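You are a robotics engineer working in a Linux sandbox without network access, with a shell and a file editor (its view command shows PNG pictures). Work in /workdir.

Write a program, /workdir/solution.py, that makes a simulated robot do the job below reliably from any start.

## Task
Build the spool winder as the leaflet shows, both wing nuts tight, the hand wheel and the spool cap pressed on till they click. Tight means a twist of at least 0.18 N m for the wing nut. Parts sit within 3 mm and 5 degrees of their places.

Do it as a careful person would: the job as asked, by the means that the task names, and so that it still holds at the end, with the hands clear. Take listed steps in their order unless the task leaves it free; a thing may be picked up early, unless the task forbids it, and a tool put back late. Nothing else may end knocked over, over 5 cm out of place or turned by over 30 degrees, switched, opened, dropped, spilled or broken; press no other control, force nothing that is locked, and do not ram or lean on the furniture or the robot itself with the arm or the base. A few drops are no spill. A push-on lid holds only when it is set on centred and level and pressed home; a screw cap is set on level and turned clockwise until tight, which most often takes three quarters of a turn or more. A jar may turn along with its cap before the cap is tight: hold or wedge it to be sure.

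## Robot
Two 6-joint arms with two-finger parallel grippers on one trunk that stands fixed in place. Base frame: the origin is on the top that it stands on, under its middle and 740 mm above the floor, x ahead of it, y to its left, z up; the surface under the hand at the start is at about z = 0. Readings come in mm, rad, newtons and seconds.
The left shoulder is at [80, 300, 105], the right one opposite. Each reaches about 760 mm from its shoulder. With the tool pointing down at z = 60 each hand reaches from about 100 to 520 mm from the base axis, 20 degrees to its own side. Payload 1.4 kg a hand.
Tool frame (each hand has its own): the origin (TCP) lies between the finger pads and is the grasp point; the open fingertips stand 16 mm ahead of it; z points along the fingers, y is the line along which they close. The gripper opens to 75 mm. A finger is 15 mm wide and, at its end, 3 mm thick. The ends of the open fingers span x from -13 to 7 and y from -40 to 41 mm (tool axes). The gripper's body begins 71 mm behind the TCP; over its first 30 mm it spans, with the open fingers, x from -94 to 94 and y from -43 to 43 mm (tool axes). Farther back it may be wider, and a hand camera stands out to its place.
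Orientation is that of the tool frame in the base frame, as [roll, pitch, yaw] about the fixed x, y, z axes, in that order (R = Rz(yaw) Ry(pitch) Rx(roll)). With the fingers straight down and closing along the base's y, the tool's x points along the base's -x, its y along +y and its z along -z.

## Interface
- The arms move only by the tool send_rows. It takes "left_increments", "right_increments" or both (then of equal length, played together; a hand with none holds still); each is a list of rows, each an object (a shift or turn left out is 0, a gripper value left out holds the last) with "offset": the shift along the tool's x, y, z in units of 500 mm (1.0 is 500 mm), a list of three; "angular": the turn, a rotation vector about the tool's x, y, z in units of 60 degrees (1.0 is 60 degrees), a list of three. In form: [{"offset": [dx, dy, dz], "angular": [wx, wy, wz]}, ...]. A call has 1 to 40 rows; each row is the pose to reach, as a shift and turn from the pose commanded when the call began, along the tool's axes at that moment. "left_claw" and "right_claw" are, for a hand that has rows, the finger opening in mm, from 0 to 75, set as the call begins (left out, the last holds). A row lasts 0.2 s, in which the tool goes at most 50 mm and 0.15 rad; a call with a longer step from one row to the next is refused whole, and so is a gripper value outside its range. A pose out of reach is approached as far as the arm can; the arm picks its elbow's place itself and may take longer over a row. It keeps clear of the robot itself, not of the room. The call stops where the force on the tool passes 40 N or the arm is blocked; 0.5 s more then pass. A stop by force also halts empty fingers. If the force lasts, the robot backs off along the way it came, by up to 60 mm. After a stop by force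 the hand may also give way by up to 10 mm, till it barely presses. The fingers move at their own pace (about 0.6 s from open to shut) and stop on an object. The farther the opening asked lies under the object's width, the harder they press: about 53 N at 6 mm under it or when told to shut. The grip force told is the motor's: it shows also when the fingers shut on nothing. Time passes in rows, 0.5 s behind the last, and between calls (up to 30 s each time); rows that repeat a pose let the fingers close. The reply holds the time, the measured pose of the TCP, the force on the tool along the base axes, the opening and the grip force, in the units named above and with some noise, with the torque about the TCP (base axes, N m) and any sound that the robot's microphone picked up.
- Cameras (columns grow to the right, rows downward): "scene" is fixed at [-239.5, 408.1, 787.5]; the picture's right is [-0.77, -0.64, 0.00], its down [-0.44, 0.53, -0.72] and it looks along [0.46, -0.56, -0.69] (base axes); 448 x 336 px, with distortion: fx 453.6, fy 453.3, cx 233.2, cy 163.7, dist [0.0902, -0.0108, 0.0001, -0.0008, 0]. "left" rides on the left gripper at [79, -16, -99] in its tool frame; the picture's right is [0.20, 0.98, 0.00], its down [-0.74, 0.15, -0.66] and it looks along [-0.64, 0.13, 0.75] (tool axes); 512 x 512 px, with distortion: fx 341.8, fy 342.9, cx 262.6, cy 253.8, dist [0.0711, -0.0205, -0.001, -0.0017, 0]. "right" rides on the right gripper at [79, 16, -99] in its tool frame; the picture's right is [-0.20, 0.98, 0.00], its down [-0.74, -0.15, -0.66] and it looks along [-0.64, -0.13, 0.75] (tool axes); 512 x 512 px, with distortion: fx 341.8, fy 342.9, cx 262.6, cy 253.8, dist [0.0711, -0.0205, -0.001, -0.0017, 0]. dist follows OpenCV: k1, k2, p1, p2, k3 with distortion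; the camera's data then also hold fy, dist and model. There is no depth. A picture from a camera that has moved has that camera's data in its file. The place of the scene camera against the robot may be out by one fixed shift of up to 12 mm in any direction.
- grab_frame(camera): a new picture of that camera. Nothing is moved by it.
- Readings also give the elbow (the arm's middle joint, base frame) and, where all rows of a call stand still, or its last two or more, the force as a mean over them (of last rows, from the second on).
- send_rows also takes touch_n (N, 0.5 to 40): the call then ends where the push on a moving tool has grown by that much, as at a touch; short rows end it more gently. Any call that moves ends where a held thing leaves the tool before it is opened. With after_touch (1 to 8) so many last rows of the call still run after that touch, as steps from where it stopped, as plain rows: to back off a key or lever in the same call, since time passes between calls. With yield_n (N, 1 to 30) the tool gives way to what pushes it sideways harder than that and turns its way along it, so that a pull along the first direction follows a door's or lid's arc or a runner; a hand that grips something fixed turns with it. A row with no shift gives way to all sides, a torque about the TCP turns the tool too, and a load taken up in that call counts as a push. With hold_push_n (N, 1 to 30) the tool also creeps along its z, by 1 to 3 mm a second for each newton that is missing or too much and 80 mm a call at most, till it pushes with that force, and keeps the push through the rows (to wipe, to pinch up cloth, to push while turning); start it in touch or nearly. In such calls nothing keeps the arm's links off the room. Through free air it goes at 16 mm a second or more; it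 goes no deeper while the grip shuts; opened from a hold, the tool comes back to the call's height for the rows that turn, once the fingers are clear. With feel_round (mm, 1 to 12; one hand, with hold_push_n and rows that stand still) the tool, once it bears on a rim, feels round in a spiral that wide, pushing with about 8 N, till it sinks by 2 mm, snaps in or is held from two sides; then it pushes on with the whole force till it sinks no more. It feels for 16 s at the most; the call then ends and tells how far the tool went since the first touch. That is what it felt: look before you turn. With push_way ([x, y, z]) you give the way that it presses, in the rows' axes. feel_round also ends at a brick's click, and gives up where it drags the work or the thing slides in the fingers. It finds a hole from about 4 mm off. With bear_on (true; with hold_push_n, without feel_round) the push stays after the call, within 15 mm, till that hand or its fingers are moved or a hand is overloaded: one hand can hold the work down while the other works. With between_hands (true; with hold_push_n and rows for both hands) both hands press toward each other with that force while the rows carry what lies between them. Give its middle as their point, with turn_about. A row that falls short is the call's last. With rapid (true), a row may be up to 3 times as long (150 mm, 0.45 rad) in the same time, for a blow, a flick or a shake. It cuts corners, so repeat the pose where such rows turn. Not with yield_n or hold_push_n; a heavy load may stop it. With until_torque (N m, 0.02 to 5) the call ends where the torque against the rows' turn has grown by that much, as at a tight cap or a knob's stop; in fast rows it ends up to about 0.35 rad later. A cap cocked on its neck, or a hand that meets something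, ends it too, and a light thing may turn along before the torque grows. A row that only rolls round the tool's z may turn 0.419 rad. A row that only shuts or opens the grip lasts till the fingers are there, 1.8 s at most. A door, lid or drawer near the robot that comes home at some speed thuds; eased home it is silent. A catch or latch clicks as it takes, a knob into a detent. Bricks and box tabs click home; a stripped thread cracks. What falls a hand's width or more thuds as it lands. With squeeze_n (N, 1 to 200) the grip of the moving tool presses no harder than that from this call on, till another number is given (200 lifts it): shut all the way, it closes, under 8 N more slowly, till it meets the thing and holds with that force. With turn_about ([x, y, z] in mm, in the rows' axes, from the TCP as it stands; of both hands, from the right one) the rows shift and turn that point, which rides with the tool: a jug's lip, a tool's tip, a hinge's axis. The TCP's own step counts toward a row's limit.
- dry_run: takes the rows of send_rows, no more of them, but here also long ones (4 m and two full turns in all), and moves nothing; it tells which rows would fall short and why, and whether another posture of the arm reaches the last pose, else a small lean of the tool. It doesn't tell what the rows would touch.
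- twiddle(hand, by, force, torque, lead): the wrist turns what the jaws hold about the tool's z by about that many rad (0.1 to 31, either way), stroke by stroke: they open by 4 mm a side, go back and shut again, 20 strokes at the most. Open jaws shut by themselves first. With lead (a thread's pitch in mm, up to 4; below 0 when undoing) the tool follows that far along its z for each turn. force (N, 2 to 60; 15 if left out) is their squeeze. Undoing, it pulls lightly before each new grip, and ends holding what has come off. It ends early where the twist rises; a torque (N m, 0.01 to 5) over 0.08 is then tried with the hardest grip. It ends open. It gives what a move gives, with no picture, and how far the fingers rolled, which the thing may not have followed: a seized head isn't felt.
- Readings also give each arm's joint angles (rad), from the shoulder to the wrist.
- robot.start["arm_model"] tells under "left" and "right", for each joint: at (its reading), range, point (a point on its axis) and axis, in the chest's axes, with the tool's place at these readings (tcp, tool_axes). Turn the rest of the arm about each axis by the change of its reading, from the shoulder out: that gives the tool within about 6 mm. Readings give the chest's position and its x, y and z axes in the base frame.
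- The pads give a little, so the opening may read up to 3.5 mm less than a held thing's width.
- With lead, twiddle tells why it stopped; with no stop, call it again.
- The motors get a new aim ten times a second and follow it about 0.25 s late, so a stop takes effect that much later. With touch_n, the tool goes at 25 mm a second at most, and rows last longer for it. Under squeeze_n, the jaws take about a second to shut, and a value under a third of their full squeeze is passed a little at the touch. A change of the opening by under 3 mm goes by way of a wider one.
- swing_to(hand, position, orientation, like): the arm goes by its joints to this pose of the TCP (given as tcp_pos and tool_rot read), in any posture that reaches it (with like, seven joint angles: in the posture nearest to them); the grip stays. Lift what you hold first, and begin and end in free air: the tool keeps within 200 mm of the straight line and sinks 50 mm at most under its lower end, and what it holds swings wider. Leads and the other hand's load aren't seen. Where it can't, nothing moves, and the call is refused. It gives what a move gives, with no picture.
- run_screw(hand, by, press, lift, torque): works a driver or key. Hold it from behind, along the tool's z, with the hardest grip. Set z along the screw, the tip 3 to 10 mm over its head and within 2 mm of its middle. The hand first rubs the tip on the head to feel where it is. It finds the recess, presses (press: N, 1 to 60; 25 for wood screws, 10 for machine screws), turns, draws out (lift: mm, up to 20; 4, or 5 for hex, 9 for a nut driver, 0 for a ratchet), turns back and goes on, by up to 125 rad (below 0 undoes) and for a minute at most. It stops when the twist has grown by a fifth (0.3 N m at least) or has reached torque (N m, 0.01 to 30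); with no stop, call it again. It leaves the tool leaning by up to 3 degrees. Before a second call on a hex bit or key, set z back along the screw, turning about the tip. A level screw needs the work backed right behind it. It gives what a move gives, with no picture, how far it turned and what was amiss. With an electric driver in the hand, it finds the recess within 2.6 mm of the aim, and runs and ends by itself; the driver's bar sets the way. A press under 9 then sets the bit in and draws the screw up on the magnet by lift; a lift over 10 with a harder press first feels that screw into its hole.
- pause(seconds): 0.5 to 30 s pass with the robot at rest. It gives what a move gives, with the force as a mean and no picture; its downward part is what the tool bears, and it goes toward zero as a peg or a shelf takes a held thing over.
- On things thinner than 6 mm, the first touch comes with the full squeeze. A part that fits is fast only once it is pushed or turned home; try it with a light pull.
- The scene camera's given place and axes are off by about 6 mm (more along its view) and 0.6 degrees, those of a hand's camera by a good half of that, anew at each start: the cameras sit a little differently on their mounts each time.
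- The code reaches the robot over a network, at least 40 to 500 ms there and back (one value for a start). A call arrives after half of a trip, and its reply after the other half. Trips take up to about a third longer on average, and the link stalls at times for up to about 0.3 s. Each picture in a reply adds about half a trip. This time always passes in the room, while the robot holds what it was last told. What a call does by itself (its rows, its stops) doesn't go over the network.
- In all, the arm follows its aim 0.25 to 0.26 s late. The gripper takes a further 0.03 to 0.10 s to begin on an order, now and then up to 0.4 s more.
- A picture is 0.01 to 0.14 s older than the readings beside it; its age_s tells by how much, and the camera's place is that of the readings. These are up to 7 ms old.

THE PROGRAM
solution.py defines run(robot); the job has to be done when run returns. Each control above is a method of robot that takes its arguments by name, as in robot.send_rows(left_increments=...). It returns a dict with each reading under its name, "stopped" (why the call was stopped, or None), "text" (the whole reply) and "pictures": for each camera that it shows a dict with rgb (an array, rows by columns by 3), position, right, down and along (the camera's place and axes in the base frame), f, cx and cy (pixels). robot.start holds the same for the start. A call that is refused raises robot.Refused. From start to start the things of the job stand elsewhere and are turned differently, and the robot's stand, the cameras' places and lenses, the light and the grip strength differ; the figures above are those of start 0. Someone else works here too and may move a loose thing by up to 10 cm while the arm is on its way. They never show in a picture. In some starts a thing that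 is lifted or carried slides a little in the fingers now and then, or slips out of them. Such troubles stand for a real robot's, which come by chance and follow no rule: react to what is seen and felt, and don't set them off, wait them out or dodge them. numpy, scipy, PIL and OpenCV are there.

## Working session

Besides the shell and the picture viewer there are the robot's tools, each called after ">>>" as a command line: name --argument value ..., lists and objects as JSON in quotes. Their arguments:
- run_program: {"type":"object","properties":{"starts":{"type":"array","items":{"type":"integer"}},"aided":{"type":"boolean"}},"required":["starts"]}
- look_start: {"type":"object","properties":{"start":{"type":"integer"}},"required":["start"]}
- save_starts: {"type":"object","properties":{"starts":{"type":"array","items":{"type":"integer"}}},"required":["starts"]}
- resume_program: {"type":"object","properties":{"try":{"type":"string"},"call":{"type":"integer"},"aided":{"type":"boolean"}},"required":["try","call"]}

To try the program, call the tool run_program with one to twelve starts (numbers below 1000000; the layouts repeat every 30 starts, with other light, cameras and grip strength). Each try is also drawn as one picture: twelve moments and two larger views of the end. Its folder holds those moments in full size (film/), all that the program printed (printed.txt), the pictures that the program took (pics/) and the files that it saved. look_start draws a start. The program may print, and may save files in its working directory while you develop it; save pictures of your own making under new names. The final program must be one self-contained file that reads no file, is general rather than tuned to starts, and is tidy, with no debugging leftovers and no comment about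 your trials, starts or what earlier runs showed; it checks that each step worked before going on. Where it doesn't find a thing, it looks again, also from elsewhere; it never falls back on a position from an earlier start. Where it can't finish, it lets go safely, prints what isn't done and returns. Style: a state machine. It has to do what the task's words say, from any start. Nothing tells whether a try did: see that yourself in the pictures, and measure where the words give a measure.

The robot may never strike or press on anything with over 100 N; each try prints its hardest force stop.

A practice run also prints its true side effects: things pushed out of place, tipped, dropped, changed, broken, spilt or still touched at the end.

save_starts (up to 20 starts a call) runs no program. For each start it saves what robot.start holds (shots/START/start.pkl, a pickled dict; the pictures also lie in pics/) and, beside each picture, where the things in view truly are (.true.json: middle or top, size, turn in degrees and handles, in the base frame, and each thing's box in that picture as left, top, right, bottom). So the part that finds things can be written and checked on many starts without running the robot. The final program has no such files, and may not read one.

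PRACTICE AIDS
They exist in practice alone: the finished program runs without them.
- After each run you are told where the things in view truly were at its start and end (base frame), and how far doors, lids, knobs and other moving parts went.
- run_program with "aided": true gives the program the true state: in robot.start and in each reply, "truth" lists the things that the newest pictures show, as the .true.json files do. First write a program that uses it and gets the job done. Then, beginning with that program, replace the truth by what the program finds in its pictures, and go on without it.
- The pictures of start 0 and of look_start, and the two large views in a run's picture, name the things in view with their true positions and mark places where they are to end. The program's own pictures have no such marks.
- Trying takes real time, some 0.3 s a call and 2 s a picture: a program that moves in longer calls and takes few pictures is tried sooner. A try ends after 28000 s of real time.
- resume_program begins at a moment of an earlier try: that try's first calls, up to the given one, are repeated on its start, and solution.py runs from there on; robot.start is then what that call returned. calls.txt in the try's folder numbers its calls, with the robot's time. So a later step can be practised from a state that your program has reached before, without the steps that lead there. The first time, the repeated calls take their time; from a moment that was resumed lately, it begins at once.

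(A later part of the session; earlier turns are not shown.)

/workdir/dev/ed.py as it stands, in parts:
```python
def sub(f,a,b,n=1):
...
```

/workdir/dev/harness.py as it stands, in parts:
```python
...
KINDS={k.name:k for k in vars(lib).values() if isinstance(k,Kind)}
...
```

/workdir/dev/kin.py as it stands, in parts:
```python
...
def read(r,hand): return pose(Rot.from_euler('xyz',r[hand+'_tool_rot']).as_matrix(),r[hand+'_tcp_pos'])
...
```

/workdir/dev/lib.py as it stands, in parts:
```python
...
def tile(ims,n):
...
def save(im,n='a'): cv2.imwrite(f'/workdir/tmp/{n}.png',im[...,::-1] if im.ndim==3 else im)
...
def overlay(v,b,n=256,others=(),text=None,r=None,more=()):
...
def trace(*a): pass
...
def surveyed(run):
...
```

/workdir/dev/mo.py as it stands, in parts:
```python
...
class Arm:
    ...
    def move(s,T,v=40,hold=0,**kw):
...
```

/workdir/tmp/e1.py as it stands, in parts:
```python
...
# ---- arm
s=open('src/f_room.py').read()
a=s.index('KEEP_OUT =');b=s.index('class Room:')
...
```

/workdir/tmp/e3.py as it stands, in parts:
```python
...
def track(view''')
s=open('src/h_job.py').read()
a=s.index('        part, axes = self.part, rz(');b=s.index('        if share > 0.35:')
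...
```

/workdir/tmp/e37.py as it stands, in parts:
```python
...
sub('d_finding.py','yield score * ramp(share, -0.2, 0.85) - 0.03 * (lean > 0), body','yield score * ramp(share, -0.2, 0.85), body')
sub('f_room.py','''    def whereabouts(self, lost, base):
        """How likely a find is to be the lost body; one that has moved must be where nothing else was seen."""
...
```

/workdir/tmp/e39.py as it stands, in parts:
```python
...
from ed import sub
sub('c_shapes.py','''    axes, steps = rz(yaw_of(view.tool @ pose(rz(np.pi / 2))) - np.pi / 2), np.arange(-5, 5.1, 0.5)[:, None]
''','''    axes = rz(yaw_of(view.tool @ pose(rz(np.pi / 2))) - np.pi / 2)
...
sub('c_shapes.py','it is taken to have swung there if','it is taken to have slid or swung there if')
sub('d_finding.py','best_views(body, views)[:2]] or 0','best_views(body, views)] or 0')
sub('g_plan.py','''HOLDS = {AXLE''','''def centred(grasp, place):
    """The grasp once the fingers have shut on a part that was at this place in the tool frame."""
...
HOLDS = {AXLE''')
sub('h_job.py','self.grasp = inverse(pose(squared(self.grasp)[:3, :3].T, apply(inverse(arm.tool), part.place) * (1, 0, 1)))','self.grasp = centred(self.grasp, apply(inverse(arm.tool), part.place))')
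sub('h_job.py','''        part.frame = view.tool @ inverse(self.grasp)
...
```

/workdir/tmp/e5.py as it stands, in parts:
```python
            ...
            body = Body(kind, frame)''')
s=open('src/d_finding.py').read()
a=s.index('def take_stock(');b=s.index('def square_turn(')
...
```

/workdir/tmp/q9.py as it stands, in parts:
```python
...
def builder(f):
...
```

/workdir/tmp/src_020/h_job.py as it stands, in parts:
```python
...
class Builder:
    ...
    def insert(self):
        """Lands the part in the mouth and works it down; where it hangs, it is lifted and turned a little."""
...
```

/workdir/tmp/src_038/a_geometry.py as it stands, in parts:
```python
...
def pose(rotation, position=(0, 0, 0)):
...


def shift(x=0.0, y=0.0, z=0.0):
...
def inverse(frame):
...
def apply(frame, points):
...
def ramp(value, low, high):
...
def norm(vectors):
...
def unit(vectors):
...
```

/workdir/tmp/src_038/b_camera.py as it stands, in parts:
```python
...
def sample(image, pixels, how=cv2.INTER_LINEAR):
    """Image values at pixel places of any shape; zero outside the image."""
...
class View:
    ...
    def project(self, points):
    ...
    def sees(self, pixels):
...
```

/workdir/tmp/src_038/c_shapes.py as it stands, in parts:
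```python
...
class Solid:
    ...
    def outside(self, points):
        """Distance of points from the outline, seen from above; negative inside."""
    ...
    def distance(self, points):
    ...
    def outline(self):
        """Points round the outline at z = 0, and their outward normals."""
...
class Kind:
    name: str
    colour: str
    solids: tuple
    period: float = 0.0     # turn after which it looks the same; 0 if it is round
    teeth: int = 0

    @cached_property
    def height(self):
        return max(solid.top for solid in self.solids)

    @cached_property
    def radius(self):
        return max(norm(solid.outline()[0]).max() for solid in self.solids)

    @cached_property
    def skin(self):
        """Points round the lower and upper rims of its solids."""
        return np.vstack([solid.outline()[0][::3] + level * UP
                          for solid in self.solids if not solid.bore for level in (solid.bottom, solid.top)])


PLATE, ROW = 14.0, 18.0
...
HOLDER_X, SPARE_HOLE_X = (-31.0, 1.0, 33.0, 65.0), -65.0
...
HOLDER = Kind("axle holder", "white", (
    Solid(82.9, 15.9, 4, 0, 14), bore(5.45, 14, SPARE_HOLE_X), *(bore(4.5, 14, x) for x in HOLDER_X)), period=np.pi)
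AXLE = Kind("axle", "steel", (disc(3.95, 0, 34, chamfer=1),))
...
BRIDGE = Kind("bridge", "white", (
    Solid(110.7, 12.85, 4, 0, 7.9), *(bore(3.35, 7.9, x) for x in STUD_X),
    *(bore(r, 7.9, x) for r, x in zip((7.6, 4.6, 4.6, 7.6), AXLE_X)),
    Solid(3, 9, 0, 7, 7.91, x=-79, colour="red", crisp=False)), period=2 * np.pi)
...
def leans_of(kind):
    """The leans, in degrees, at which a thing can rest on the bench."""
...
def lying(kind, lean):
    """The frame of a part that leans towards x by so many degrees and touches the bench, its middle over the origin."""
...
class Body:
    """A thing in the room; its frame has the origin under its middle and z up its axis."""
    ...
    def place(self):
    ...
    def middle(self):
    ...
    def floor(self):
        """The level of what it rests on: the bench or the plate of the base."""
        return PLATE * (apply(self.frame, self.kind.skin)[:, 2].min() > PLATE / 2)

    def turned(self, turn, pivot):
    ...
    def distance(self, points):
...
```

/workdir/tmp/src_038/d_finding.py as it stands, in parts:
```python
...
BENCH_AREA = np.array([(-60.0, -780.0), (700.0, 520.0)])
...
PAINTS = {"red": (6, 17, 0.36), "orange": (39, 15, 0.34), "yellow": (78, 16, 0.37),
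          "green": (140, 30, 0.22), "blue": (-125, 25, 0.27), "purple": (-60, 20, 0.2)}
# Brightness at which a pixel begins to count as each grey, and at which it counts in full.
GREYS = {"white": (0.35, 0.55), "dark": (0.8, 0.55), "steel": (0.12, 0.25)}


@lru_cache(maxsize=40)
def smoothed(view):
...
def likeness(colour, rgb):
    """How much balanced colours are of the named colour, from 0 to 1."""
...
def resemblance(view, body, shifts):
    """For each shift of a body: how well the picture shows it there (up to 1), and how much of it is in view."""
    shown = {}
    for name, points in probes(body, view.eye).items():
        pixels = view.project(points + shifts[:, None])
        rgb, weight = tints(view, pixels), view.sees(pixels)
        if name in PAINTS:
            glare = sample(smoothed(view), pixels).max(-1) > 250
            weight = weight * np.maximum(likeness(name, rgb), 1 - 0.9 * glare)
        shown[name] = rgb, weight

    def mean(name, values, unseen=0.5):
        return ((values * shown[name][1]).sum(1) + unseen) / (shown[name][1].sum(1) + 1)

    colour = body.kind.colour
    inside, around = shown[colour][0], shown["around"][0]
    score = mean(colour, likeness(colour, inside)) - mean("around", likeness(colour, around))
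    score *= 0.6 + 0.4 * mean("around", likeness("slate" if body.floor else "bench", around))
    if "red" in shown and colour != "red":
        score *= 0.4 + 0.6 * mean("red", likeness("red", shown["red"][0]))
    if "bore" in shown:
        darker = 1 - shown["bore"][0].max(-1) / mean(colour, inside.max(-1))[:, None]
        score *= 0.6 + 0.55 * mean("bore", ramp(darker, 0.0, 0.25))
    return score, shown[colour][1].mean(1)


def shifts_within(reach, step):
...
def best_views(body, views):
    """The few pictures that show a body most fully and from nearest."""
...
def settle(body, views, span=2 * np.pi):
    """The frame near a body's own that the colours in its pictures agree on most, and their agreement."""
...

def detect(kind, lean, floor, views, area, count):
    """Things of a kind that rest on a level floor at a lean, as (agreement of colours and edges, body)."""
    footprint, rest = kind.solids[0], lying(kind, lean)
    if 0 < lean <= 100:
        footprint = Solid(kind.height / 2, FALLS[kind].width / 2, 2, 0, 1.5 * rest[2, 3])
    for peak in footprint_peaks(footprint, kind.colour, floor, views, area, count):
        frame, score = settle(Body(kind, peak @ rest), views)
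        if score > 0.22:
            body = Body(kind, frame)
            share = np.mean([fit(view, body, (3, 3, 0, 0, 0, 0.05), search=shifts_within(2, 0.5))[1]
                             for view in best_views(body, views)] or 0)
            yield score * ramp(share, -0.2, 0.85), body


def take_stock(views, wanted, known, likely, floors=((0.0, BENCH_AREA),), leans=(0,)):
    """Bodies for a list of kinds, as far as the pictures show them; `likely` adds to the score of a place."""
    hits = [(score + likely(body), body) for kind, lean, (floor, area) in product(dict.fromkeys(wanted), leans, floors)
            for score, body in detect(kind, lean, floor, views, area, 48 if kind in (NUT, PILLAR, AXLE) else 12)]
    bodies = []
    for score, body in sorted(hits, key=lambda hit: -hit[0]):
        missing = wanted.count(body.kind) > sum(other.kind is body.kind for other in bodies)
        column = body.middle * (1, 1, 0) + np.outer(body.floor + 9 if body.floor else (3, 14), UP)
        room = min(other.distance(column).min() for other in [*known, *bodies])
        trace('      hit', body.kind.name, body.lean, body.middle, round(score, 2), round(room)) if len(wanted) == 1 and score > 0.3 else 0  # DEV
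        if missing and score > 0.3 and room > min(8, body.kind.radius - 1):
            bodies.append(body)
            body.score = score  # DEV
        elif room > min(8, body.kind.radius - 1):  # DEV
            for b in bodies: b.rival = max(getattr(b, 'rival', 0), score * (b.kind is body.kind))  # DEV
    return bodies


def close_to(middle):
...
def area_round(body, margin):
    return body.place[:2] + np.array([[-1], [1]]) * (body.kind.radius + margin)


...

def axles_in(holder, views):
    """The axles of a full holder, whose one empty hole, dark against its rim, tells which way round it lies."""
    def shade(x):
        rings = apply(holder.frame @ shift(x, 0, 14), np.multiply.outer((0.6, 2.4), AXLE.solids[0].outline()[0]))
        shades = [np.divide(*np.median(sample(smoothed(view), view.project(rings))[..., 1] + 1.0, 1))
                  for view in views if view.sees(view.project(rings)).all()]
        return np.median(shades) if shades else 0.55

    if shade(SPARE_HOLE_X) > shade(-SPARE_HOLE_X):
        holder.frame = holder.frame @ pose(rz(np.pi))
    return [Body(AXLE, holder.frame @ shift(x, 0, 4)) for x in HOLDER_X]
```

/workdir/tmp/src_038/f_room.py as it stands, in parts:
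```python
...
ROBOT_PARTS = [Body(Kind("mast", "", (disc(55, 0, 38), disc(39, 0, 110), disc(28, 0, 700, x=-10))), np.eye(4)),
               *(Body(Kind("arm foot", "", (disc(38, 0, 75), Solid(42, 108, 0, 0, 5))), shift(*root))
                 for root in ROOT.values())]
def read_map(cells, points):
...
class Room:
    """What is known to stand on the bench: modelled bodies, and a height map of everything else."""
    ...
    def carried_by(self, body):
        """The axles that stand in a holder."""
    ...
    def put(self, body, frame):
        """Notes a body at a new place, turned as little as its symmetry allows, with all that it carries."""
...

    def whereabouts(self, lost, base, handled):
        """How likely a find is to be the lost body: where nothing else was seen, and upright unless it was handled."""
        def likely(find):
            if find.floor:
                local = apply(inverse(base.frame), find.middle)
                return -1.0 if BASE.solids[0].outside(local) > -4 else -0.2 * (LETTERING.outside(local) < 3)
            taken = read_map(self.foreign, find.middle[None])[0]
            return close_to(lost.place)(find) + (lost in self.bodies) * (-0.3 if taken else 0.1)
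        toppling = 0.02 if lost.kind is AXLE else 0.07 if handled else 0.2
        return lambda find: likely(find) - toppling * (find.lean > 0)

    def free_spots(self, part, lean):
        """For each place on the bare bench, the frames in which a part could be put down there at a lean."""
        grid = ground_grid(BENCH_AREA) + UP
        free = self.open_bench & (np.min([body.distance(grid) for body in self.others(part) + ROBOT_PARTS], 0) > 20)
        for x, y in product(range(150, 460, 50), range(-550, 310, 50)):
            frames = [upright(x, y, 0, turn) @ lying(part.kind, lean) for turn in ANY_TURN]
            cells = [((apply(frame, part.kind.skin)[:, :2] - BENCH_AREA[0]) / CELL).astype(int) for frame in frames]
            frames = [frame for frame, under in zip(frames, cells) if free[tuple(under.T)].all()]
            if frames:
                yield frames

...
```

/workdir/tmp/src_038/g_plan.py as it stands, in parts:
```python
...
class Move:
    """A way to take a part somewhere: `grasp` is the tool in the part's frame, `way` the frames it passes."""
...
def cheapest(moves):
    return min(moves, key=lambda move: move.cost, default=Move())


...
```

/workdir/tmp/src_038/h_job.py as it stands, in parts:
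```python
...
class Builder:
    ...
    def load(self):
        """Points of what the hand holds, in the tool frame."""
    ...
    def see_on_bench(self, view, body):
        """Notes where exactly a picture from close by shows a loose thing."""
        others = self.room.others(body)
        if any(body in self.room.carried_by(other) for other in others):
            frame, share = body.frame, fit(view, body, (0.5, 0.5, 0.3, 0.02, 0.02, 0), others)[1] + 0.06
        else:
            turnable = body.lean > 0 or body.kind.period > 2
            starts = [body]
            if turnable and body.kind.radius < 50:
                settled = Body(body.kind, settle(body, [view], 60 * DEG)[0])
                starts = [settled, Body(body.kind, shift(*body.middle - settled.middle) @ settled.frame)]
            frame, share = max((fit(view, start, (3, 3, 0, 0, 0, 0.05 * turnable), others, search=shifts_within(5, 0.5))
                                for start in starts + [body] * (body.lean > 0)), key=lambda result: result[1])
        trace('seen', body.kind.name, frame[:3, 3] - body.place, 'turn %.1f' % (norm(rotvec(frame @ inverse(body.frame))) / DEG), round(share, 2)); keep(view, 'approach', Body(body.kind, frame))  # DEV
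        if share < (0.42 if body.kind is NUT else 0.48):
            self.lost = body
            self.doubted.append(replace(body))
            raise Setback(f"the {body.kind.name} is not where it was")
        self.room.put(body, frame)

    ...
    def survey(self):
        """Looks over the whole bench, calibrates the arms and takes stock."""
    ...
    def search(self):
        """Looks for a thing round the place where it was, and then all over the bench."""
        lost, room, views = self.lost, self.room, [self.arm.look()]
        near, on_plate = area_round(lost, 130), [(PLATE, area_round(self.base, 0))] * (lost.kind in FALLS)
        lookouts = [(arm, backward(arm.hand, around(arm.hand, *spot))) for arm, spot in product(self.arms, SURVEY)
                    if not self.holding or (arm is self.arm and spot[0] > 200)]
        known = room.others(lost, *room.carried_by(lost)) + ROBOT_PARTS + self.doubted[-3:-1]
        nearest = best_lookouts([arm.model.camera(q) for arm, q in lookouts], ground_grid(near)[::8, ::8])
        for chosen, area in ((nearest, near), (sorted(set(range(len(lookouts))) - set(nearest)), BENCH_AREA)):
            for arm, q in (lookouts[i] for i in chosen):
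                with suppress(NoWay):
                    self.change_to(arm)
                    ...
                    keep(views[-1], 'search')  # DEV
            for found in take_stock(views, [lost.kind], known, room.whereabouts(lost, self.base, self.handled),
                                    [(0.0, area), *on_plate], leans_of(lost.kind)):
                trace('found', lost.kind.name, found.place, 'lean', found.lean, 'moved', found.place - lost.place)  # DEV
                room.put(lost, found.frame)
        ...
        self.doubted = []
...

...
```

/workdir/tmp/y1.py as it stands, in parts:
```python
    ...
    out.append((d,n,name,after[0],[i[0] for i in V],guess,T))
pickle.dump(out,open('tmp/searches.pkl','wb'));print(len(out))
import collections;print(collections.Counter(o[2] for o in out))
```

```bash
cd /workdir && python3 - <<'E'
import sys;sys.path.insert(0,'dev')
from ed import sub
sub('g_plan.py','''    return min(moves, key=lambda move: move.cost, default=Move())''','''    return min([Move(), *moves], key=lambda move: move.cost)''')
sub('d_finding.py','''def detect(kind, lean''','''def pinpoint(view, body, others):
    """The frame of a loose thing in a picture from close by, and how well it fits there."""
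    turnable, starts = body.lean > 0 or body.kind.period > 2, [body]
    if turnable and body.kind.radius < 50:
        settled = Body(body.kind, settle(body, [view], 60 * DEG)[0])
        starts = [settled, Body(body.kind, shift(*body.middle - settled.middle) @ settled.frame)]
    fits = [fit(view, start, (3, 3, 0, 0, 0, 0.05 * turnable), others, search=shifts_within(5, 0.5))
            for start in starts + [body] * (body.lean > 0)]
    if body.lean:
        # A highlight along a fallen part can pass for its edge, so its colours count as much.
        along = np.outer(np.arange(-9, 9.1, 0.5), starts[0].frame[:3, 2] * (1, 1, 0))
        fits.append(fit(view, starts[0], (0.1, 0.1, 0, 0, 0, 0.01), others, search=along))
        fits = [(frame, (share + resemblance(view, Body(body.kind, frame), np.zeros((1, 3)))[0][0]) / 2)
                for frame, share in fits]
    return max(fits, key=lambda result: result[1])


def detect(kind, lean''')
E
cat > tmp/z5.py <<'E'
import sys;sys.path.insert(0,'dev')
from harness import *
D=pickle.load(open('tmp/lying.pkl','rb'));ims=[];F=[]
for run,n,v,name,frame,t in D:
    b=Body(KINDS[name],frame)
    f,s=pinpoint(v,b,[]);c=Body(b.kind,f)
    if not t: F.append(round(s,2));continue
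    e=c.middle-t['centre']
    if s<.55 or norm(e[:2])>3.5: print(run,n,name,b.lean,'score %.2f'%s,b.middle-t['centre'],e)
    if name!='small idler': ims.append(overlay(v,c,150,text=f'{run[9:]} {n} {s:.2f}',r=60))
print('false',sorted(map(float,F)))
save(tile(ims[:60],10))
E
python3 tmp/z5.py
```

```text
027_start15 312 axle 90 score 0.40 [  8.47 -12.61  -0.1 ] [  8.51 -12.9   -0.1 ]
032_start13 202 axle 90 score 0.53 [ 0.34 -0.92 -0.1 ] [ 0.43 -0.87 -0.1 ]
033_start59 178 axle 90 score 0.45 [ 5.23  7.05 -0.1 ] [ 5.12  6.93 -0.1 ]
038_start101 184 axle 90 score 0.58 [ 11.25  -0.46 -14.1 ] [ 11.28  -3.41 -14.1 ]
038_start101 220 axle 90 score 0.59 [-1.31  1.36 -0.1 ] [ 3.85  4.44 -0.1 ]
038_start101 258 axle 90 score 0.52 [ 2.32 -0.87 -0.1 ] [-0.75  5.63 -0.1 ]
038_start101 287 axle 90 score 0.57 [-6.11 -6.   -0.1 ] [-2.05  5.98 -0.1 ]
038_start101 292 axle 90 score 0.64 [-3.85 -1.88 -0.1 ] [ 3.88  1.52 -0.1 ]
038_start101 296 axle 90 score 0.57 [-3.86  2.69 -0.1 ] [ 3.89  1.32 -0.1 ]
038_start101 301 axle 90 score 0.54 [ 1.96 -7.31 -0.1 ] [-1.05  0.69 -0.1 ]
038_start101 311 axle 90 score 0.48 [-5.53 -5.32 -0.1 ] [-0.62  4.17 -0.1 ]
038_start101 490 axle 90 score 0.53 [ 2.15 -2.48 -0.1 ] [-0.79  0.51 -0.1 ]
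038_start105 163 axle 90 score 0.01 [ -3.55 -70.88  -0.1 ] [ -3.52 -71.32  -0.1 ]
038_start105 191 axle 90 score 0.55 [-0.01  2.17 -0.1 ] [ 0.01  0.2  -0.1 ]
038_start105 224 axle 90 score 0.53 [ 3.71  1.19 -0.1 ] [ 0.7  -0.89 -0.1 ]
038_start112 348 axle 90 score 0.56 [-2.62 -1.18 -0.1 ] [ 1.69 -4.12 -0.1 ]
038_start112 509 axle 90 score 0.43 [ 0.4   2.86 -0.1 ] [-2.85  0.89 -0.1 ]
038_start91 600 small idler 180 score 0.10 [ 56.6  -10.78  -0.65] [54.91 -9.44 -0.65]
038_start91 808 small idler 180 score 0.98 [ 4.79 -3.1  -1.65] [ 4.79 -3.11 -1.65]
038_start92 197 axle 90 score 0.27 [-2.63  5.92 -0.1 ] [-2.54  5.88 -0.1 ]
038_start92 202 axle 90 score 0.37 [-3.42  4.92 -0.1 ] [ 3.98  8.62 -0.1 ]
038_start92 506 pillar 90 score 0.54 [ 5.01 -3.66 -0.02] [ 1.23 -2.5  -0.02]
038_start92 510 pillar 90 score 0.57 [ 4.96 -3.25 -0.02] [ 2.12 -2.79 -0.02]
038_start92 861 guide roller 90 score 0.50 [-5.75  5.27  3.98] [-5.69  5.38  3.98]
038_start92 875 guide roller 90 score 0.75 [0.54 2.86 3.98] [2.34 3.37 3.98]
false [0.13, 0.15, 0.2, 0.23, 0.3, 0.32, 0.34, 0.36, 0.36, 0.37, 0.39, 0.39, 0.4, 0.4, 0.43, 0.44, 0.44, 0.44, 0.44, 0.45, 0.46, 0.46, 0.46, 0.46, 0.46, 0.46, 0.48, 0.48, 0.48, 0.48, 0.5, 0.51, 0.51, 0.52, 0.53, 0.53, 0.57, 0.58, 0.62, 0.62, 0.74]
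```

View /workdir/tmp/a.png

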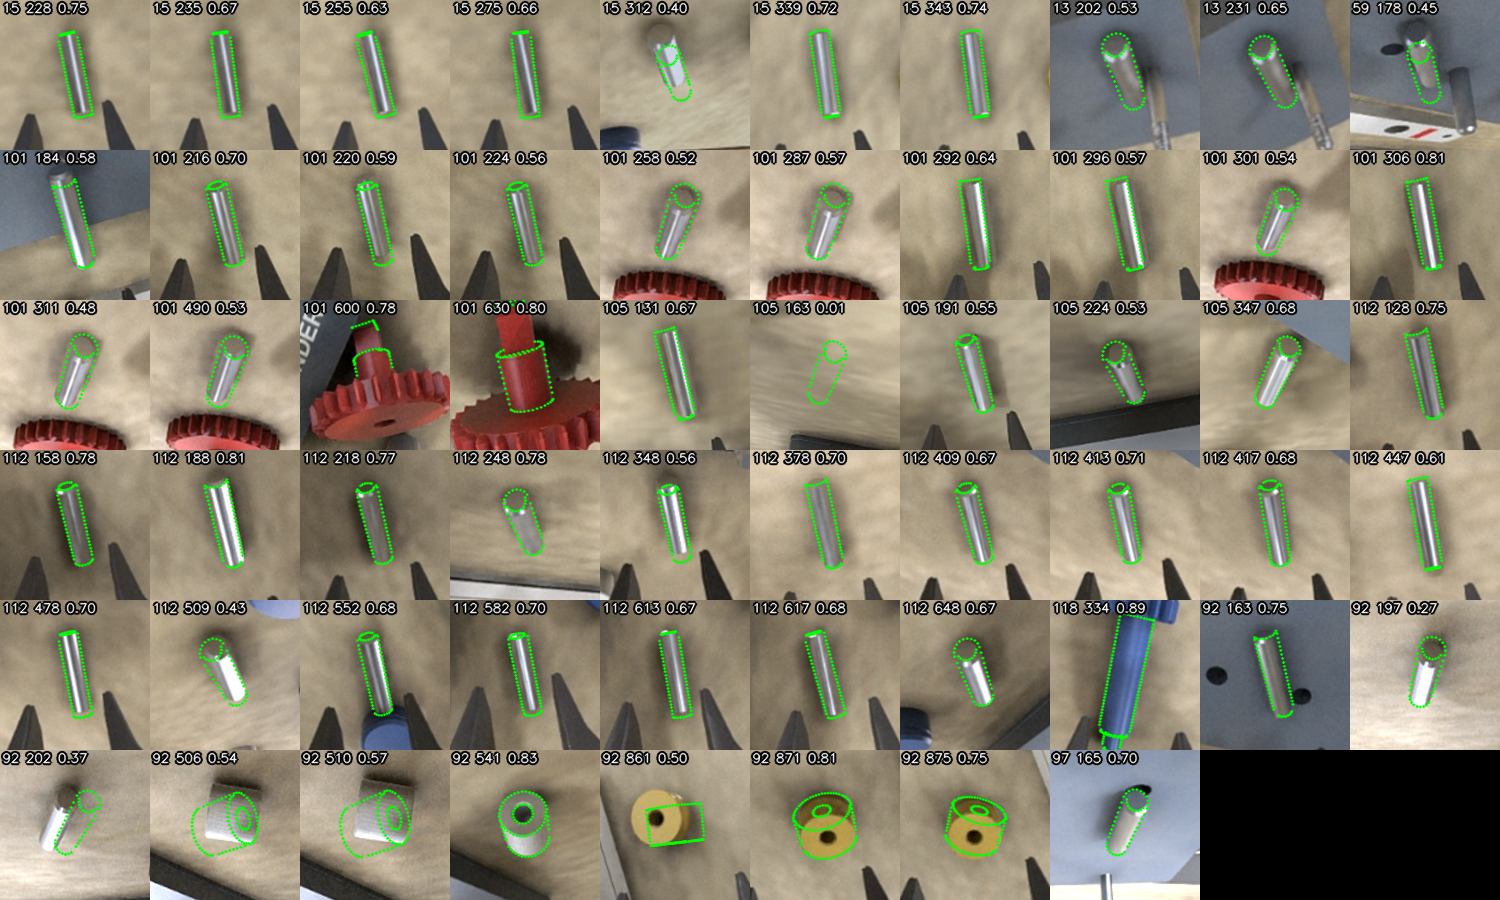

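```bash
cd /workdir && python3 - <<'E'
import sys;sys.path.insert(0,'dev')
from ed import sub
# shapes
sub('c_shapes.py','''        """The level of what it rests on: the bench or the plate of the base."""
        return PLATE * (apply(self.frame, self.kind.skin)[:, 2].min() > PLATE / 2)
''','''        """The level of what it rests on: the bench, the loose bridge, or the holder or the base."""
        lowest = apply(self.frame, self.kind.skin)[:, 2].min()
        return min((0.0, BRIDGE.deck, PLATE), key=lambda level: abs(level + 1 - lowest))

    @property
    def core(self):
        """Points within the space that it takes up."""
        spine = apply(self.frame, np.outer((0.2, 0.5, 0.8), self.kind.height * UP)) * (1, 1, 0)
        return np.vstack([spine + (self.floor + level) * UP for level in ((9,) if self.floor else (3, 14))])
''')
sub('c_shapes.py','''    @cached_property
    def skin(self):''','''    @cached_property
    def deck(self):
        """The height of its top, if it is a plate on which a part may come to rest; else 0."""
        return self.solids[0].top * (self.radius > 50)

    @cached_property
    def skin(self):''')
# finding
sub('d_finding.py','''        if name in PAINTS:
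            glare''','''        if name in PAINTS or (name == "steel" and body.lean):
            glare''')
sub('d_finding.py','''    score *= 0.6 + 0.4 * mean("around", likeness("slate" if body.floor else "bench", around))''',
'''    ground = np.maximum(likeness("slate", around), likeness("white", around)) if body.floor else likeness("bench", around)
    score *= 0.6 + 0.4 * mean("around", ground)''')
sub('d_finding.py','''    if turnable and body.kind.radius < 50:''','''    if turnable and not body.kind.deck:''')
sub('d_finding.py','''        column = body.middle * (1, 1, 0) + np.outer(body.floor + 9 if body.floor else (3, 14), UP)
        room = min(other.distance(column).min() for other in [*known, *bodies])''','''        room = min(other.distance(body.core).min() for other in [*known, *bodies])''')
sub('d_finding.py','room > min(8, body.kind.radius - 1)','room > min(8, 1.4 * body.kind.radius - 4.2)',0)
s=open('src/d_finding.py').read()
i=s.index('def axles_in')
s=s[:i]+'''def shade(hole, views):
    """How light the hole for an axle at this frame is against its rim: about 0.3 if empty, 0.9 if filled."""
    rings = apply(hole, np.multiply.outer((0.6, 2), AXLE.solids[0].outline()[0]) + 10 * UP)
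    lights = [sample(smoothed(view), view.project(rings))[..., 1] + 1.0
              for view in views if view.sees(view.project(rings)).all()]
    return np.median([np.percentile(inside, 75) / np.percentile(rim, 10) for inside, rim in lights] or FILLED)


def holes_of(holder):
    return [holder.frame @ shift(x, 0, 4) for x in HOLDER_X]


def axles_in(holder, views):
    """The axles of a full holder, whose one empty hole tells which way round it lies."""
    holder.frame = min((holder.frame, holder.frame @ pose(rz(np.pi))),
                       key=lambda frame: shade(frame @ shift(SPARE_HOLE_X, 0, 4), views))
    return [Body(AXLE, hole) for hole in holes_of(holder)]

'''
open('src/d_finding.py','w').write(s)
sub('d_finding.py','''"steel": (0.12, 0.25)}
''','''"steel": (0.12, 0.25)}
FILLED = 0.68           # least shade of a hole with an axle in it
''')
E
cat > tmp/y2.py <<'E'
import sys;sys.path.insert(0,'tmp')
from q9 import *
# holder orientation margin in all surveys: new measure against old
def old(holder,x,views):
    rings = apply(holder.frame @ shift(x, 0, 14), np.multiply.outer((0.6, 2.4), AXLE.solids[0].outline()[0]))
    shades = [np.divide(*np.median(sample(smoothed(view), view.project(rings))[..., 1] + 1.0, 1)) for view in views if view.sees(view.project(rings)).all()]
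    return np.median(shades) if shades else 0.55
R=[]
for d in sorted(glob.glob('runs/0[23]*_start*')):
    if not os.path.exists(d+'/survey.pkl') or not glob.glob(d+'/cp_00_choose_c74*'): continue
    try: b=builder(d+'/cp_00_choose_c74*')
    except Exception as e: continue
    V,M=surveyed(d[5:]);h=next(x for x in b.room.bodies if x.kind is HOLDER)
    R.append([old(h,-65,V),old(h,65,V),shade(h.frame@shift(-65,0,4),V),shade(h.frame@shift(65,0,4),V)])
R=np.array(R);print(len(R));print(np.percentile(R,[0,5,50,95,100],axis=0));print(np.sort(R[:,1]-R[:,0])[:6],np.sort(R[:,3]-R[:,2])[:6])
E
python3 tmp/y2.py; python3 tmp/z5.py | grep -v 'start101\|start91'
```

```text
24
[[0.21 0.6  0.24 0.83]
 [0.25 0.63 0.28 0.88]
 [0.31 0.67 0.35 0.93]
 [0.4  0.73 0.43 1.  ]
 [0.43 0.75 0.48 1.05]]
[0.2  0.26 0.29 0.3  0.3  0.31] [0.41 0.47 0.49 0.52 0.53 0.54]
027_start15 312 axle 90 score 0.40 [  8.47 -12.61  -0.1 ] [  8.51 -12.9   -0.1 ]
032_start13 202 axle 90 score 0.53 [ 0.34 -0.92 -0.1 ] [ 0.43 -0.87 -0.1 ]
033_start59 178 axle 90 score 0.46 [ 5.23  7.05 -0.1 ] [ 5.12  6.91 -0.1 ]
038_start105 163 axle 90 score 0.01 [ -3.55 -70.88  -0.1 ] [ -3.52 -71.32  -0.1 ]
038_start105 191 axle 90 score 0.55 [-0.01  2.17 -0.1 ] [ 0.01  0.2  -0.1 ]
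038_start105 224 axle 90 score 0.53 [ 3.71  1.19 -0.1 ] [ 0.7  -0.89 -0.1 ]
038_start112 348 axle 90 score 0.56 [-2.62 -1.18 -0.1 ] [ 1.69 -4.12 -0.1 ]
038_start112 509 axle 90 score 0.46 [ 0.4   2.86 -0.1 ] [ 6.34 -6.98 -0.1 ]
038_start92 197 axle 90 score 0.27 [-2.63  5.92 -0.1 ] [-2.54  5.88 -0.1 ]
038_start92 202 axle 90 score 0.37 [-3.42  4.92 -0.1 ] [ 3.98  8.62 -0.1 ]
038_start92 506 pillar 90 score 0.54 [ 5.01 -3.66 -0.02] [ 1.23 -2.5  -0.02]
038_start92 510 pillar 90 score 0.57 [ 4.96 -3.25 -0.02] [ 2.12 -2.79 -0.02]
038_start92 861 guide roller 90 score 0.50 [-5.75  5.27  3.98] [-5.69  5.38  3.98]
038_start92 875 guide roller 90 score 0.75 [0.54 2.86 3.98] [2.34 3.37 3.98]
false [0.13, 0.15, 0.2, 0.23, 0.3, 0.32, 0.34, 0.36, 0.37, 0.37, 0.39, 0.39, 0.4, 0.4, 0.43, 0.44, 0.44, 0.44, 0.44, 0.45, 0.46, 0.46, 0.46, 0.46, 0.46, 0.46, 0.48, 0.48, 0.48, 0.48, 0.5, 0.51, 0.51, 0.52, 0.53, 0.53, 0.57, 0.58, 0.62, 0.62, 0.74]
```

```bash
cd /workdir && python3 - <<'E'
import sys;sys.path.insert(0,'dev')
from ed import sub
sub('d_finding.py','''        if name in PAINTS or (name == "steel" and body.lean):''','''        if name in PAINTS:''')
sub('d_finding.py','''    if body.lean:
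        # A highlight along a fallen part can pass for its edge, so its colours count as much.
        along = np.outer(np.arange(-9, 9.1, 0.5), starts[0].frame[:3, 2] * (1, 1, 0))
        fits.append(fit(view, starts[0], (0.1, 0.1, 0, 0, 0, 0.01), others, search=along))
        fits = [(frame, (share + resemblance(view, Body(body.kind, frame), np.zeros((1, 3)))[0][0]) / 2)
                for frame, share in fits]
''','''    if body.lean:
        # A highlight along a fallen part can pass for its edge, so its colours count too, where they are clear.
        along = np.outer(np.arange(-9, 9.1, 0.5), starts[0].frame[:3, 2] * (1, 1, 0))
        fits.append(fit(view, starts[0], (0.1, 0.1, 0, 0, 0, 0.01), others, search=along))
        scores = [resemblance(view, Body(body.kind, frame), np.zeros((1, 3)))[0][0] for frame, _ in fits]
        weight = 0.45 * ramp(max(scores), 0.3, 0.7)
        fits = [(frame, share + weight * (score - share)) for (frame, share), score in zip(fits, scores)]
''')
# room
sub('f_room.py',open('src/f_room.py').read().split('    def whereabouts')[1].split('    def free_spots')[0].join(['    def whereabouts','']),
'''    def find(self, lost, views, area, doubted, handled, doubt):
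        """Where pictures of an area show a lost body, as a list; finds are marked down by `doubt`."""
        others = self.others(lost, *self.carried_by(lost))
        decks = [body for body in others if body.kind.deck and lost.kind in FALLS]
        for hole in (hole for body in decks if body.kind is HOLDER and lost.kind is AXLE for hole in holes_of(body)):
            if shade(hole, views) > FILLED and all(norm(body.place - hole[:3, 3]) > 3 for body in others + doubted):
                return [Body(AXLE, hole)]

        def likely(find):
            """It is likelier near by, apart from other things, and upright unless it was handled."""
            odds = -doubt - 0.2 * ramp(min(body.distance(find.core).min() for body in others), 4, 1)
            odds -= (0.02 if lost.kind is AXLE else 0.07 if handled else 0.2) * (find.lean > 0)
            if find.floor:
                under = find.middle * (1, 1, 0) + (find.floor - 3.9) * UP
                deck = min(decks, key=lambda body: body.distance(under))
                lettered = deck.kind.colour == BASE.colour and LETTERING.outside(apply(inverse(deck.frame), under)) < 3
                return odds - 0.2 * lettered - (deck.distance(under) > -3 or deck.kind.deck != find.floor)
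            odds += close_to(lost.place)(find) - 0.1 * ramp(norm(find.middle - lost.place), 150, 400)
            return odds + (lost in self.bodies) * (-0.3 if read_map(self.foreign, find.middle[None])[0] else 0.1)

        alike = [body for body in others if body.kind.colour not in PAINTS.keys() - {lost.kind.colour}]
        floors = [(0.0, area)] + [(body.kind.deck, area_round(body, 0)) for body in decks]
        return take_stock(views, [lost.kind], alike + ROBOT_PARTS + doubted, likely, floors, leans_of(lost.kind))

''')
sub('d_finding.py','''    return body.place[:2] + np.array([[-1], [1]]) * (body.kind.radius + margin)''','''    return np.clip(body.place[:2] + np.array([[-1], [1]]) * (body.kind.radius + margin), *BENCH_AREA)''')
sub('h_job.py','''        near, on_plate = area_round(lost, 130), [(PLATE, area_round(self.base, 0))] * (lost.kind in FALLS)
''','''        near = area_round(lost, 130)
''')
sub('h_job.py','''        known = room.others(lost, *room.carried_by(lost)) + ROBOT_PARTS + self.doubted[-3:-1]
''','')
sub('h_job.py','''            for found in take_stock(views, [lost.kind], known, room.whereabouts(lost, self.base, self.handled),
                                    [(0.0, area), *on_plate], leans_of(lost.kind)):
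''','''            for found in room.find(lost, views, area, self.doubted[-3:-1], self.handled, 0.12 * (area is near)):
''')
s=open('src/h_job.py').read()
a=s.index("            frame, share = body.frame, fit(view, body, (0.5");b=s.index("        trace('seen'")
s=s[:a]+'''            frame, share = body.frame, float(shade(body.frame, [view]) >= FILLED)
        else:
            frame, share = pinpoint(view, body, others)
'''+s[b:]
open('src/h_job.py','w').write(s)
E
cat > tmp/y3.py <<'E'
import sys;sys.path.insert(0,'tmp')
from q9 import *
S=pickle.load(open('tmp/searches.pkl','rb'));part=int(sys.argv[1]);sel=sys.argv[2:]
for i,(d,n,name,cp,files,guess,T) in enumerate(S):
    if (str(i) not in sel) if sel else i%2!=part: continue
    b=builder(cp);room=b.room;kind=KINDS[name]
    if room.foreign.shape!=Room.foreign.shape: room.foreign=Room.foreign
    V=[]
    for f in files[:5]:
        v=pickle.load(open(f,'rb'))[0];v.rgb=cv2.imdecode(v.rgb,-1);v.clear=cv2.imdecode(v.clear,-1);V.append(v)
    lost=b.lost if b.lost and b.lost.kind.name==name else [x for x in room.bodies if x.kind.name==name][-1]
    if guess is not None: room.put(lost,shift(*guess-lost.place)@lost.frame)
    H=[];lib.trace=lambda *a:H.append(a)
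    t=time.time();F=room.find(lost,V,area_round(lost,130),[],getattr(b,'handled',True),0)
    oth=[x for x in room.others(lost) if x.kind is kind]
    TT=[t for t in T if all(norm(x.middle-t['centre'])>8 for x in oth) and (kind is BASE or b.base.distance(np.array(t['centre']))>-1)]
    tr=TT[-1] if TT else None
    ok=F and tr and norm((F[0].middle-tr['centre'])[:2])<8
    print(i,d[5:],n,name,'OK ' if ok else 'BAD' if F else 'none',*((F[0].middle.round(),F[0].lean,'%.2f rival %.2f'%(getattr(F[0],'score',9),getattr(F[0],'rival',0))) if F else ()),'|',*((tr['centre'],tr['tilt'],'off',round(np.abs(lost.place-tr['centre'])[:2].max())) if tr else ()),'%.0fs'%(time.time()-t),flush=True)
E
(python3 tmp/y3.py 0 > tmp/y3a.txt 2>&1 & python3 tmp/y3.py 1 > tmp/y3b.txt 2>&1; wait); cat tmp/y3a.txt tmp/y3b.txt | sort -n | sed 's/  */ /g; s/\.0//g; s/_start/:/'
```

```text
0 032:13 197 axle BAD [ 246. -274. 21.] 0 90 rival 00 | [152, -73, 18] 90 off 40 0s
1 033:37 284 pillar OK [ 463. -184. 8.] 90 0.81 rival 0.16 | [463, -182, 8] 0 off 50 29s
2 033:44 402 wing nut OK [166. 4. 8.] 0 0.55 rival 0.37 | [166, 4, 8] 0 off 74 23s
3 033:55 705 base OK [ 357. -202. 40.] 0 0.61 rival 00 | [356, -201, 23] 0 off 89 6s
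4 033:55 922 spool cap none | 3s
5 033:56 357 wing nut OK [ 452. -235. 6.] 123 0.63 rival 0.35 | [448, -235, 8] 0 off 48 44s
6 033:56 558 wing nut OK [ 366. -195. 8.] 0 0.65 rival 0.25 | [365, -195, 8] 0 off 82 62s
7 033:59 173 axle OK [ 354. -128. 18.] 90 0.50 rival 0.29 | [353, -129, 18] 90 off 7 39s
8 033:59 251 axle OK [ 353. -128. 18.] 90 0.47 rival 0.25 | [353, -129, 18] 90 off 13 39s
9 034:8 89 bridge OK [466. 36. 4.] 0 0.71 rival 00 | [468, 37, 4] 0 off 67 2s
10 036:55 640 wing nut none | [109, -74, 8] 0 off 159 94s
11 036:60 320 pillar OK [336. 202. 8.] 0 0.92 rival 0.15 | [335, 203, 8] 0 off 88 9s
12 036:66 245 large idler OK [160. 41. 7.] 0 0.99 rival 00 | [159, 42, 8] 0 off 80 7s
13 036:68 414 wing nut BAD [385. 142. 8.] 0 0.79 rival 0.14 | 96s
14 036:69 824 collar none | [515, -455, 4] 0 off 326 1s
15 038:101 179 axle OK [ 390. -234. 18.] 90 0.40 rival 0.27 | [390, -234, 18] 90 off 31 41s
16 038:101 211 axle BAD [ 255. -485. 21.] 0 90 rival 00 | [191, -160, 4] 90 off 3 0s
17 038:101 595 crank gear OK [ 276. -188. 15.] 131 0.48 rival 00 | [276, -188, 15] 132 off 89 3s
18 038:101 625 crank gear OK [ 199. -202. 15.] 131 0.55 rival 00 | [199, -202, 15] 131 off 16 2s
19 038:101 658 crank gear OK [ 155. -158. 18.] 0 0.85 rival 00 | [155, -160, 18] 0 off 2 2s
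20 038:101 906 large idler OK [ 443. -291. 15.] 0 0.63 rival 00 | [444, -291, 16] 0 off 86 9s
21 038:103 255 axle OK [ 243. -210. 21.] 0 90 rival 00 | [243, -211, 21] 0 off 28 0s
22 038:105 126 axle OK [ 182. -227. 4.] 90 0.78 rival 0.28 | [180, -227, 4] 90 off 118 28s
23 038:105 157 axle OK [ 201. -100. 4.] 90 0.71 rival 0.29 | [200, -100, 4] 90 off 17 27s
24 038:105 186 axle OK [204. -31. 4.] 90 0.76 rival 0.31 | [206, -32, 4] 90 off 68 32s
25 038:105 218 axle OK [249. -51. 4.] 90 0.70 rival 0.31 | [249, -51, 4] 90 off 18 32s
26 038:105 341 axle BAD [ 233. -289. 21.] 0 90 rival 00 | [362, -145, 4] 90 off 98 0s
27 038:108 232 axle OK [ 270. -244. 21.] 0 90 rival 00 | [270, -245, 21] 0 off 28 0s
28 038:108 729 axle BAD [ 270. -277. 21.] 0 90 rival 00 | [268, -215, 21] 0 off 29 0s
29 038:111 279 axle OK [ 268. -211. 21.] 0 90 rival 00 | [266, -211, 21] 0 off 51 0s
30 038:112 123 axle BAD [ 238. -610. 21.] 0 90 rival 00 | [354, -470, 4] 90 off 75 0s
31 038:112 153 axle BAD [ 238. -610. 21.] 0 90 rival 00 | [449, -400, 4] 90 off 17 0s
32 038:112 213 axle OK [ 450. -353. 4.] 90 0.80 rival 0.32 | [449, -351, 4] 90 off 16 23s
33 038:112 343 axle OK [ 349. -442. 4.] 90 0.82 rival 0.28 | [349, -440, 4] 90 off 132 24s
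34 038:112 373 axle BAD [ 238. -610. 21.] 0 90 rival 00 | [248, -449, 4] 90 off 19 0s
35 038:112 403 axle BAD [ 238. -610. 21.] 0 90 rival 00 | [249, -399, 4] 90 off 13 0s
36 038:112 442 axle BAD [ 238. -610. 21.] 0 90 rival 00 | [247, -451, 4] 90 off 20 0s
37 038:112 546 axle BAD [ 238. -610. 21.] 0 90 rival 00 | [241, -317, 4] 90 off 17 0s
38 038:112 577 axle BAD [ 238. -610. 21.] 0 90 rival 00 | [248, -299, 4] 90 off 16 0s
39 038:112 706 axle OK [ 248. -513. 21.] 0 90 rival 00 | [250, -515, 21] 9 off 2 0s
40 038:112 855 axle OK [ 248. -513. 21.] 0 90 rival 00 | [250, -515, 21] 9 off 140 0s
41 038:118 221 small idler OK [290. 208. 7.] 0 0.99 rival 00 | [290, 209, 8] 0 off 54 3s
42 038:118 250 small idler OK [292. 208. 7.] 0 10 rival 00 | [292, 208, 8] 0 off 13 2s
43 038:118 326 spindle gear OK [189. 33. 11.] 100 0.77 rival 00 | [189, 33, 11] 100 off 108 10s
44 038:118 363 spindle gear OK [194. -41. 33.] 0 0.74 rival 00 | [194, -40, 33] 0 off 4 11s
45 038:118 538 bridge OK [403. -15. 4.] 0 0.82 rival 00 | [403, -14, 4] 0 off 58 1s
46 038:90 129 axle OK [ 254. -290. 21.] 0 90 rival 00 | [253, -291, 21] 0 off 50 0s
47 038:90 159 axle BAD [ 254. -354. 21.] 0 90 rival 00 | [268, -23, 27] 14 off 109 0s
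48 038:91 216 crank gear OK [412. 110. 18.] 0 0.64 rival 00 | [408, 106, 23] 13 off 87 3s
49 038:91 334 small idler OK [435. 134. 7.] 0 0.88 rival 00 | [435, 135, 8] 0 off 4 2s
50 038:91 365 small idler OK [487. 116. 7.] 180 0.62 rival 00 | [489, 115, 8] 180 off 103 3s
51 038:91 397 small idler OK [398. -49. 7.] 180 0.80 rival 00 | [398, -50, 8] 180 off 2 5s
52 038:91 429 small idler OK [200. -52. 7.] 180 0.93 rival 00 | [199, -53, 8] 180 off 3 6s
53 038:91 461 small idler OK [200. -46. 7.] 180 0.93 rival 00 | [199, -47, 8] 180 off 3 5s
54 038:91 623 small idler OK [142. -36. 7.] 180 0.88 rival 00 | [140, -37, 8] 180 off 63 3s
55 038:91 656 small idler OK [150. -53. 7.] 180 0.71 rival 00 | [150, -54, 8] 180 off 4 5s
56 038:91 844 small idler OK [92. 52. 7.] 0 0.81 rival 00 | [92, 52, 8] 0 off 113 4s
57 038:91 1030 bridge OK [372. -32. 4.] 0 0.59 rival 00 | [370, -32, 4] 0 off 50 1s
58 038:92 158 axle OK [ 365. -224. 18.] 90 0.53 rival 0.34 | [364, -225, 18] 90 off 15 43s
59 038:92 190 axle BAD [ 255. -487. 21.] 0 90 rival 00 | [197, -154, 4] 90 off 15 0s
60 038:92 359 large idler OK [ 177. -240. 7.] 0 15 rival 00 | [177, -240, 8] 0 off 45 9s
61 038:92 441 pillar OK [359. -4. 8.] 0 0.81 rival 0.15 | [359, -4, 8] 180 off 27 29s
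62 038:92 500 pillar OK [287. -56. 8.] 90 0.89 rival 0.21 | [288, -57, 8] 90 off 38 11s
63 038:92 536 pillar OK [292. -79. 8.] 90 10 rival 0.25 | [293, -79, 8] 90 off 30 16s
64 038:92 571 pillar OK [ 200. -254. 8.] 0 0.94 rival 0.21 | [200, -254, 8] 0 off 5 20s
65 038:92 762 spool OK [ 423. -421. 13.] 0 17 rival 00 | [424, -421, 13] 0 off 37 6s
66 038:92 856 guide roller OK [ 474. -418. 7.] 0 0.85 rival 00 | [475, -418, 7] 180 off 99 2s
67 038:92 900 guide roller OK [ 402. -398. 7.] 0 11 rival 00 | [403, -398, 7] 180 off 4 1s
68 038:94 232 axle OK [ 382. -539. 4.] 90 0.52 rival 0.31 | [382, -536, 4] 90 off 139 18s
69 038:94 320 axle BAD [ 214. -788. 17.] 0 0.38 rival 0.25 | [382, -536, 4] 90 off 252 2s
70 038:97 158 axle BAD [ 353. -246. 21.] 0 90 rival 00 | [145, -144, 18] 90 off 48 0s
71 038:97 351 spindle gear OK [255. 128. 33.] 0 0.74 rival 00 | [255, 126, 33] 0 off 90 6s
72 038:97 442 pillar OK [359. 124. 8.] 0 0.84 rival 0.16 | [358, 126, 8] 0 off 31 11s
73 038:97 644 bridge none | [349, -49, 4] 0 off 4 1s
74 038:97 949 collar none | [516, -442, 4] 0 off 343 1s
75 038:97 1028 spool OK [ 430. -433. 13.] 0 17 rival 00 | [431, -432, 13] 0 off 36 5s
76 038:97 1115 guide post OK [ 215. -269. 32.] 0 0.96 rival 00 | [215, -269, 32] 0 off 38 2s
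```

```bash
cd /workdir && python3 - <<'E'
import sys;sys.path.insert(0,'dev')
from ed import sub
sub('d_finding.py','''def holes_of(holder):
    return [holder.frame @ shift(x, 0, 4) for x in HOLDER_X]


def axles_in(holder, views):
    """The axles of a full holder, whose one empty hole tells which way round it lies."""
    holder.frame = min((holder.frame, holder.frame @ pose(rz(np.pi))),
                       key=lambda frame: shade(frame @ shift(SPARE_HOLE_X, 0, 4), views))
    return [Body(AXLE, hole) for hole in holes_of(holder)]
''','''def axles_in(holder, views):
    """The axles of a full holder, whose one empty hole tells which way round it lies."""
    holder.frame = min((holder.frame, holder.frame @ pose(rz(np.pi))),
                       key=lambda frame: shade(frame @ shift(SPARE_HOLE_X, 0, 4), views))
    return [Body(AXLE, holder.frame @ shift(x, 0, 4)) for x in HOLDER_X]


def axles_left_in(holder, views):
    """The axles that pictures from above show in a holder."""
    for axle in (Body(AXLE, holder.frame @ shift(x, 0, 4)) for x in HOLDER_X):
        steep = [view for view in best_views(axle, views) if unit(view.eye - axle.place)[2] > 0.7]
        shares = [fit(view, axle, (1, 1, 0.3, 0.02, 0.02, 0), search=shifts_within(1, 0.5))[1] for view in steep]
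        if shade(axle.frame, steep) > FILLED and np.mean(shares) > 0.35:
            yield axle
''')
sub('f_room.py','''        for hole in (hole for body in decks if body.kind is HOLDER and lost.kind is AXLE for hole in holes_of(body)):
            if shade(hole, views) > FILLED and all(norm(body.place - hole[:3, 3]) > 3 for body in others + doubted):
                return [Body(AXLE, hole)]
''','''        if lost.kind is AXLE:
            for axle in axles_left_in(next(body for body in decks if body.kind is HOLDER), views):
                if all(norm(body.place - axle.place) > 3 for body in others + doubted):
                    return [axle]
''')
E
cat > tmp/y4.py <<'E'
import sys;sys.path.insert(0,'tmp')
from q9 import *
S=pickle.load(open('tmp/searches.pkl','rb'));R=[]
for i,(d,n,name,cp,files,guess,T) in enumerate(S):
  if name!='axle': continue
  b=builder(cp);h=next(x for x in b.room.bodies if x.kind is HOLDER)
  V=[]
  for f in files:
        v=pickle.load(open(f,'rb'))[0];v.rgb=cv2.imdecode(v.rgb,-1);v.clear=cv2.imdecode(v.clear,-1);V.append(v)
  for W in [V[:4]]+[V]*(len(V)>6):
   for x in HOLDER_X:
    axle=Body(AXLE,h.frame@shift(x,0,4))
    steep = [view for view in best_views(axle, W) if unit(view.eye - axle.place)[2] > 0.7]
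    full=any(norm(axle.middle-t['centre'])<9 for t in T)
    if not steep:
        if full and norm(axle.place-(guess if guess is not None else b.lost.place))<100: print('unseen',i,x)
        continue
    shares = [fit(view, axle, (1, 1, 0.3, 0.02, 0.02, 0), [h], search=shifts_within(1, 0.5))[1] for view in steep]
    R.append((full,shade(axle.frame,steep),np.mean(shares),i))
R=np.array(R)
for full in (0,1):
    r=R[R[:,0]==full];print(full,len(r),np.percentile(r[:,1:3],[0,2,10,50,90,98,100],axis=0).T)
print(R[(R[:,0]==0)&(R[:,1]>.6)])
E
python3 tmp/y4.py
```

```text
0 54 [[0.22 0.27 0.35 0.51 0.68 0.81 0.83]
 [0.13 0.13 0.18 0.26 0.31 0.32 0.32]]
1 58 [[0.82 0.84 0.88 0.93 1.   1.11 1.19]
 [0.36 0.44 0.59 0.72 0.78 0.79 0.83]]
[[ 0.    0.68  0.24 26.  ]
 [ 0.    0.74  0.26 28.  ]
 [ 0.    0.63  0.27 28.  ]
 [ 0.    0.63  0.27 28.  ]
 [ 0.    0.68  0.24 29.  ]
 [ 0.    0.66  0.26 29.  ]
 [ 0.    0.65  0.26 34.  ]
 [ 0.    0.65  0.29 34.  ]
 [ 0.    0.62  0.27 35.  ]
 [ 0.    0.63  0.3  35.  ]
 [ 0.    0.81  0.26 36.  ]
 [ 0.    0.76  0.32 36.  ]
 [ 0.    0.68  0.3  36.  ]
 [ 0.    0.68  0.2  58.  ]
 [ 0.    0.83  0.2  70.  ]]
```

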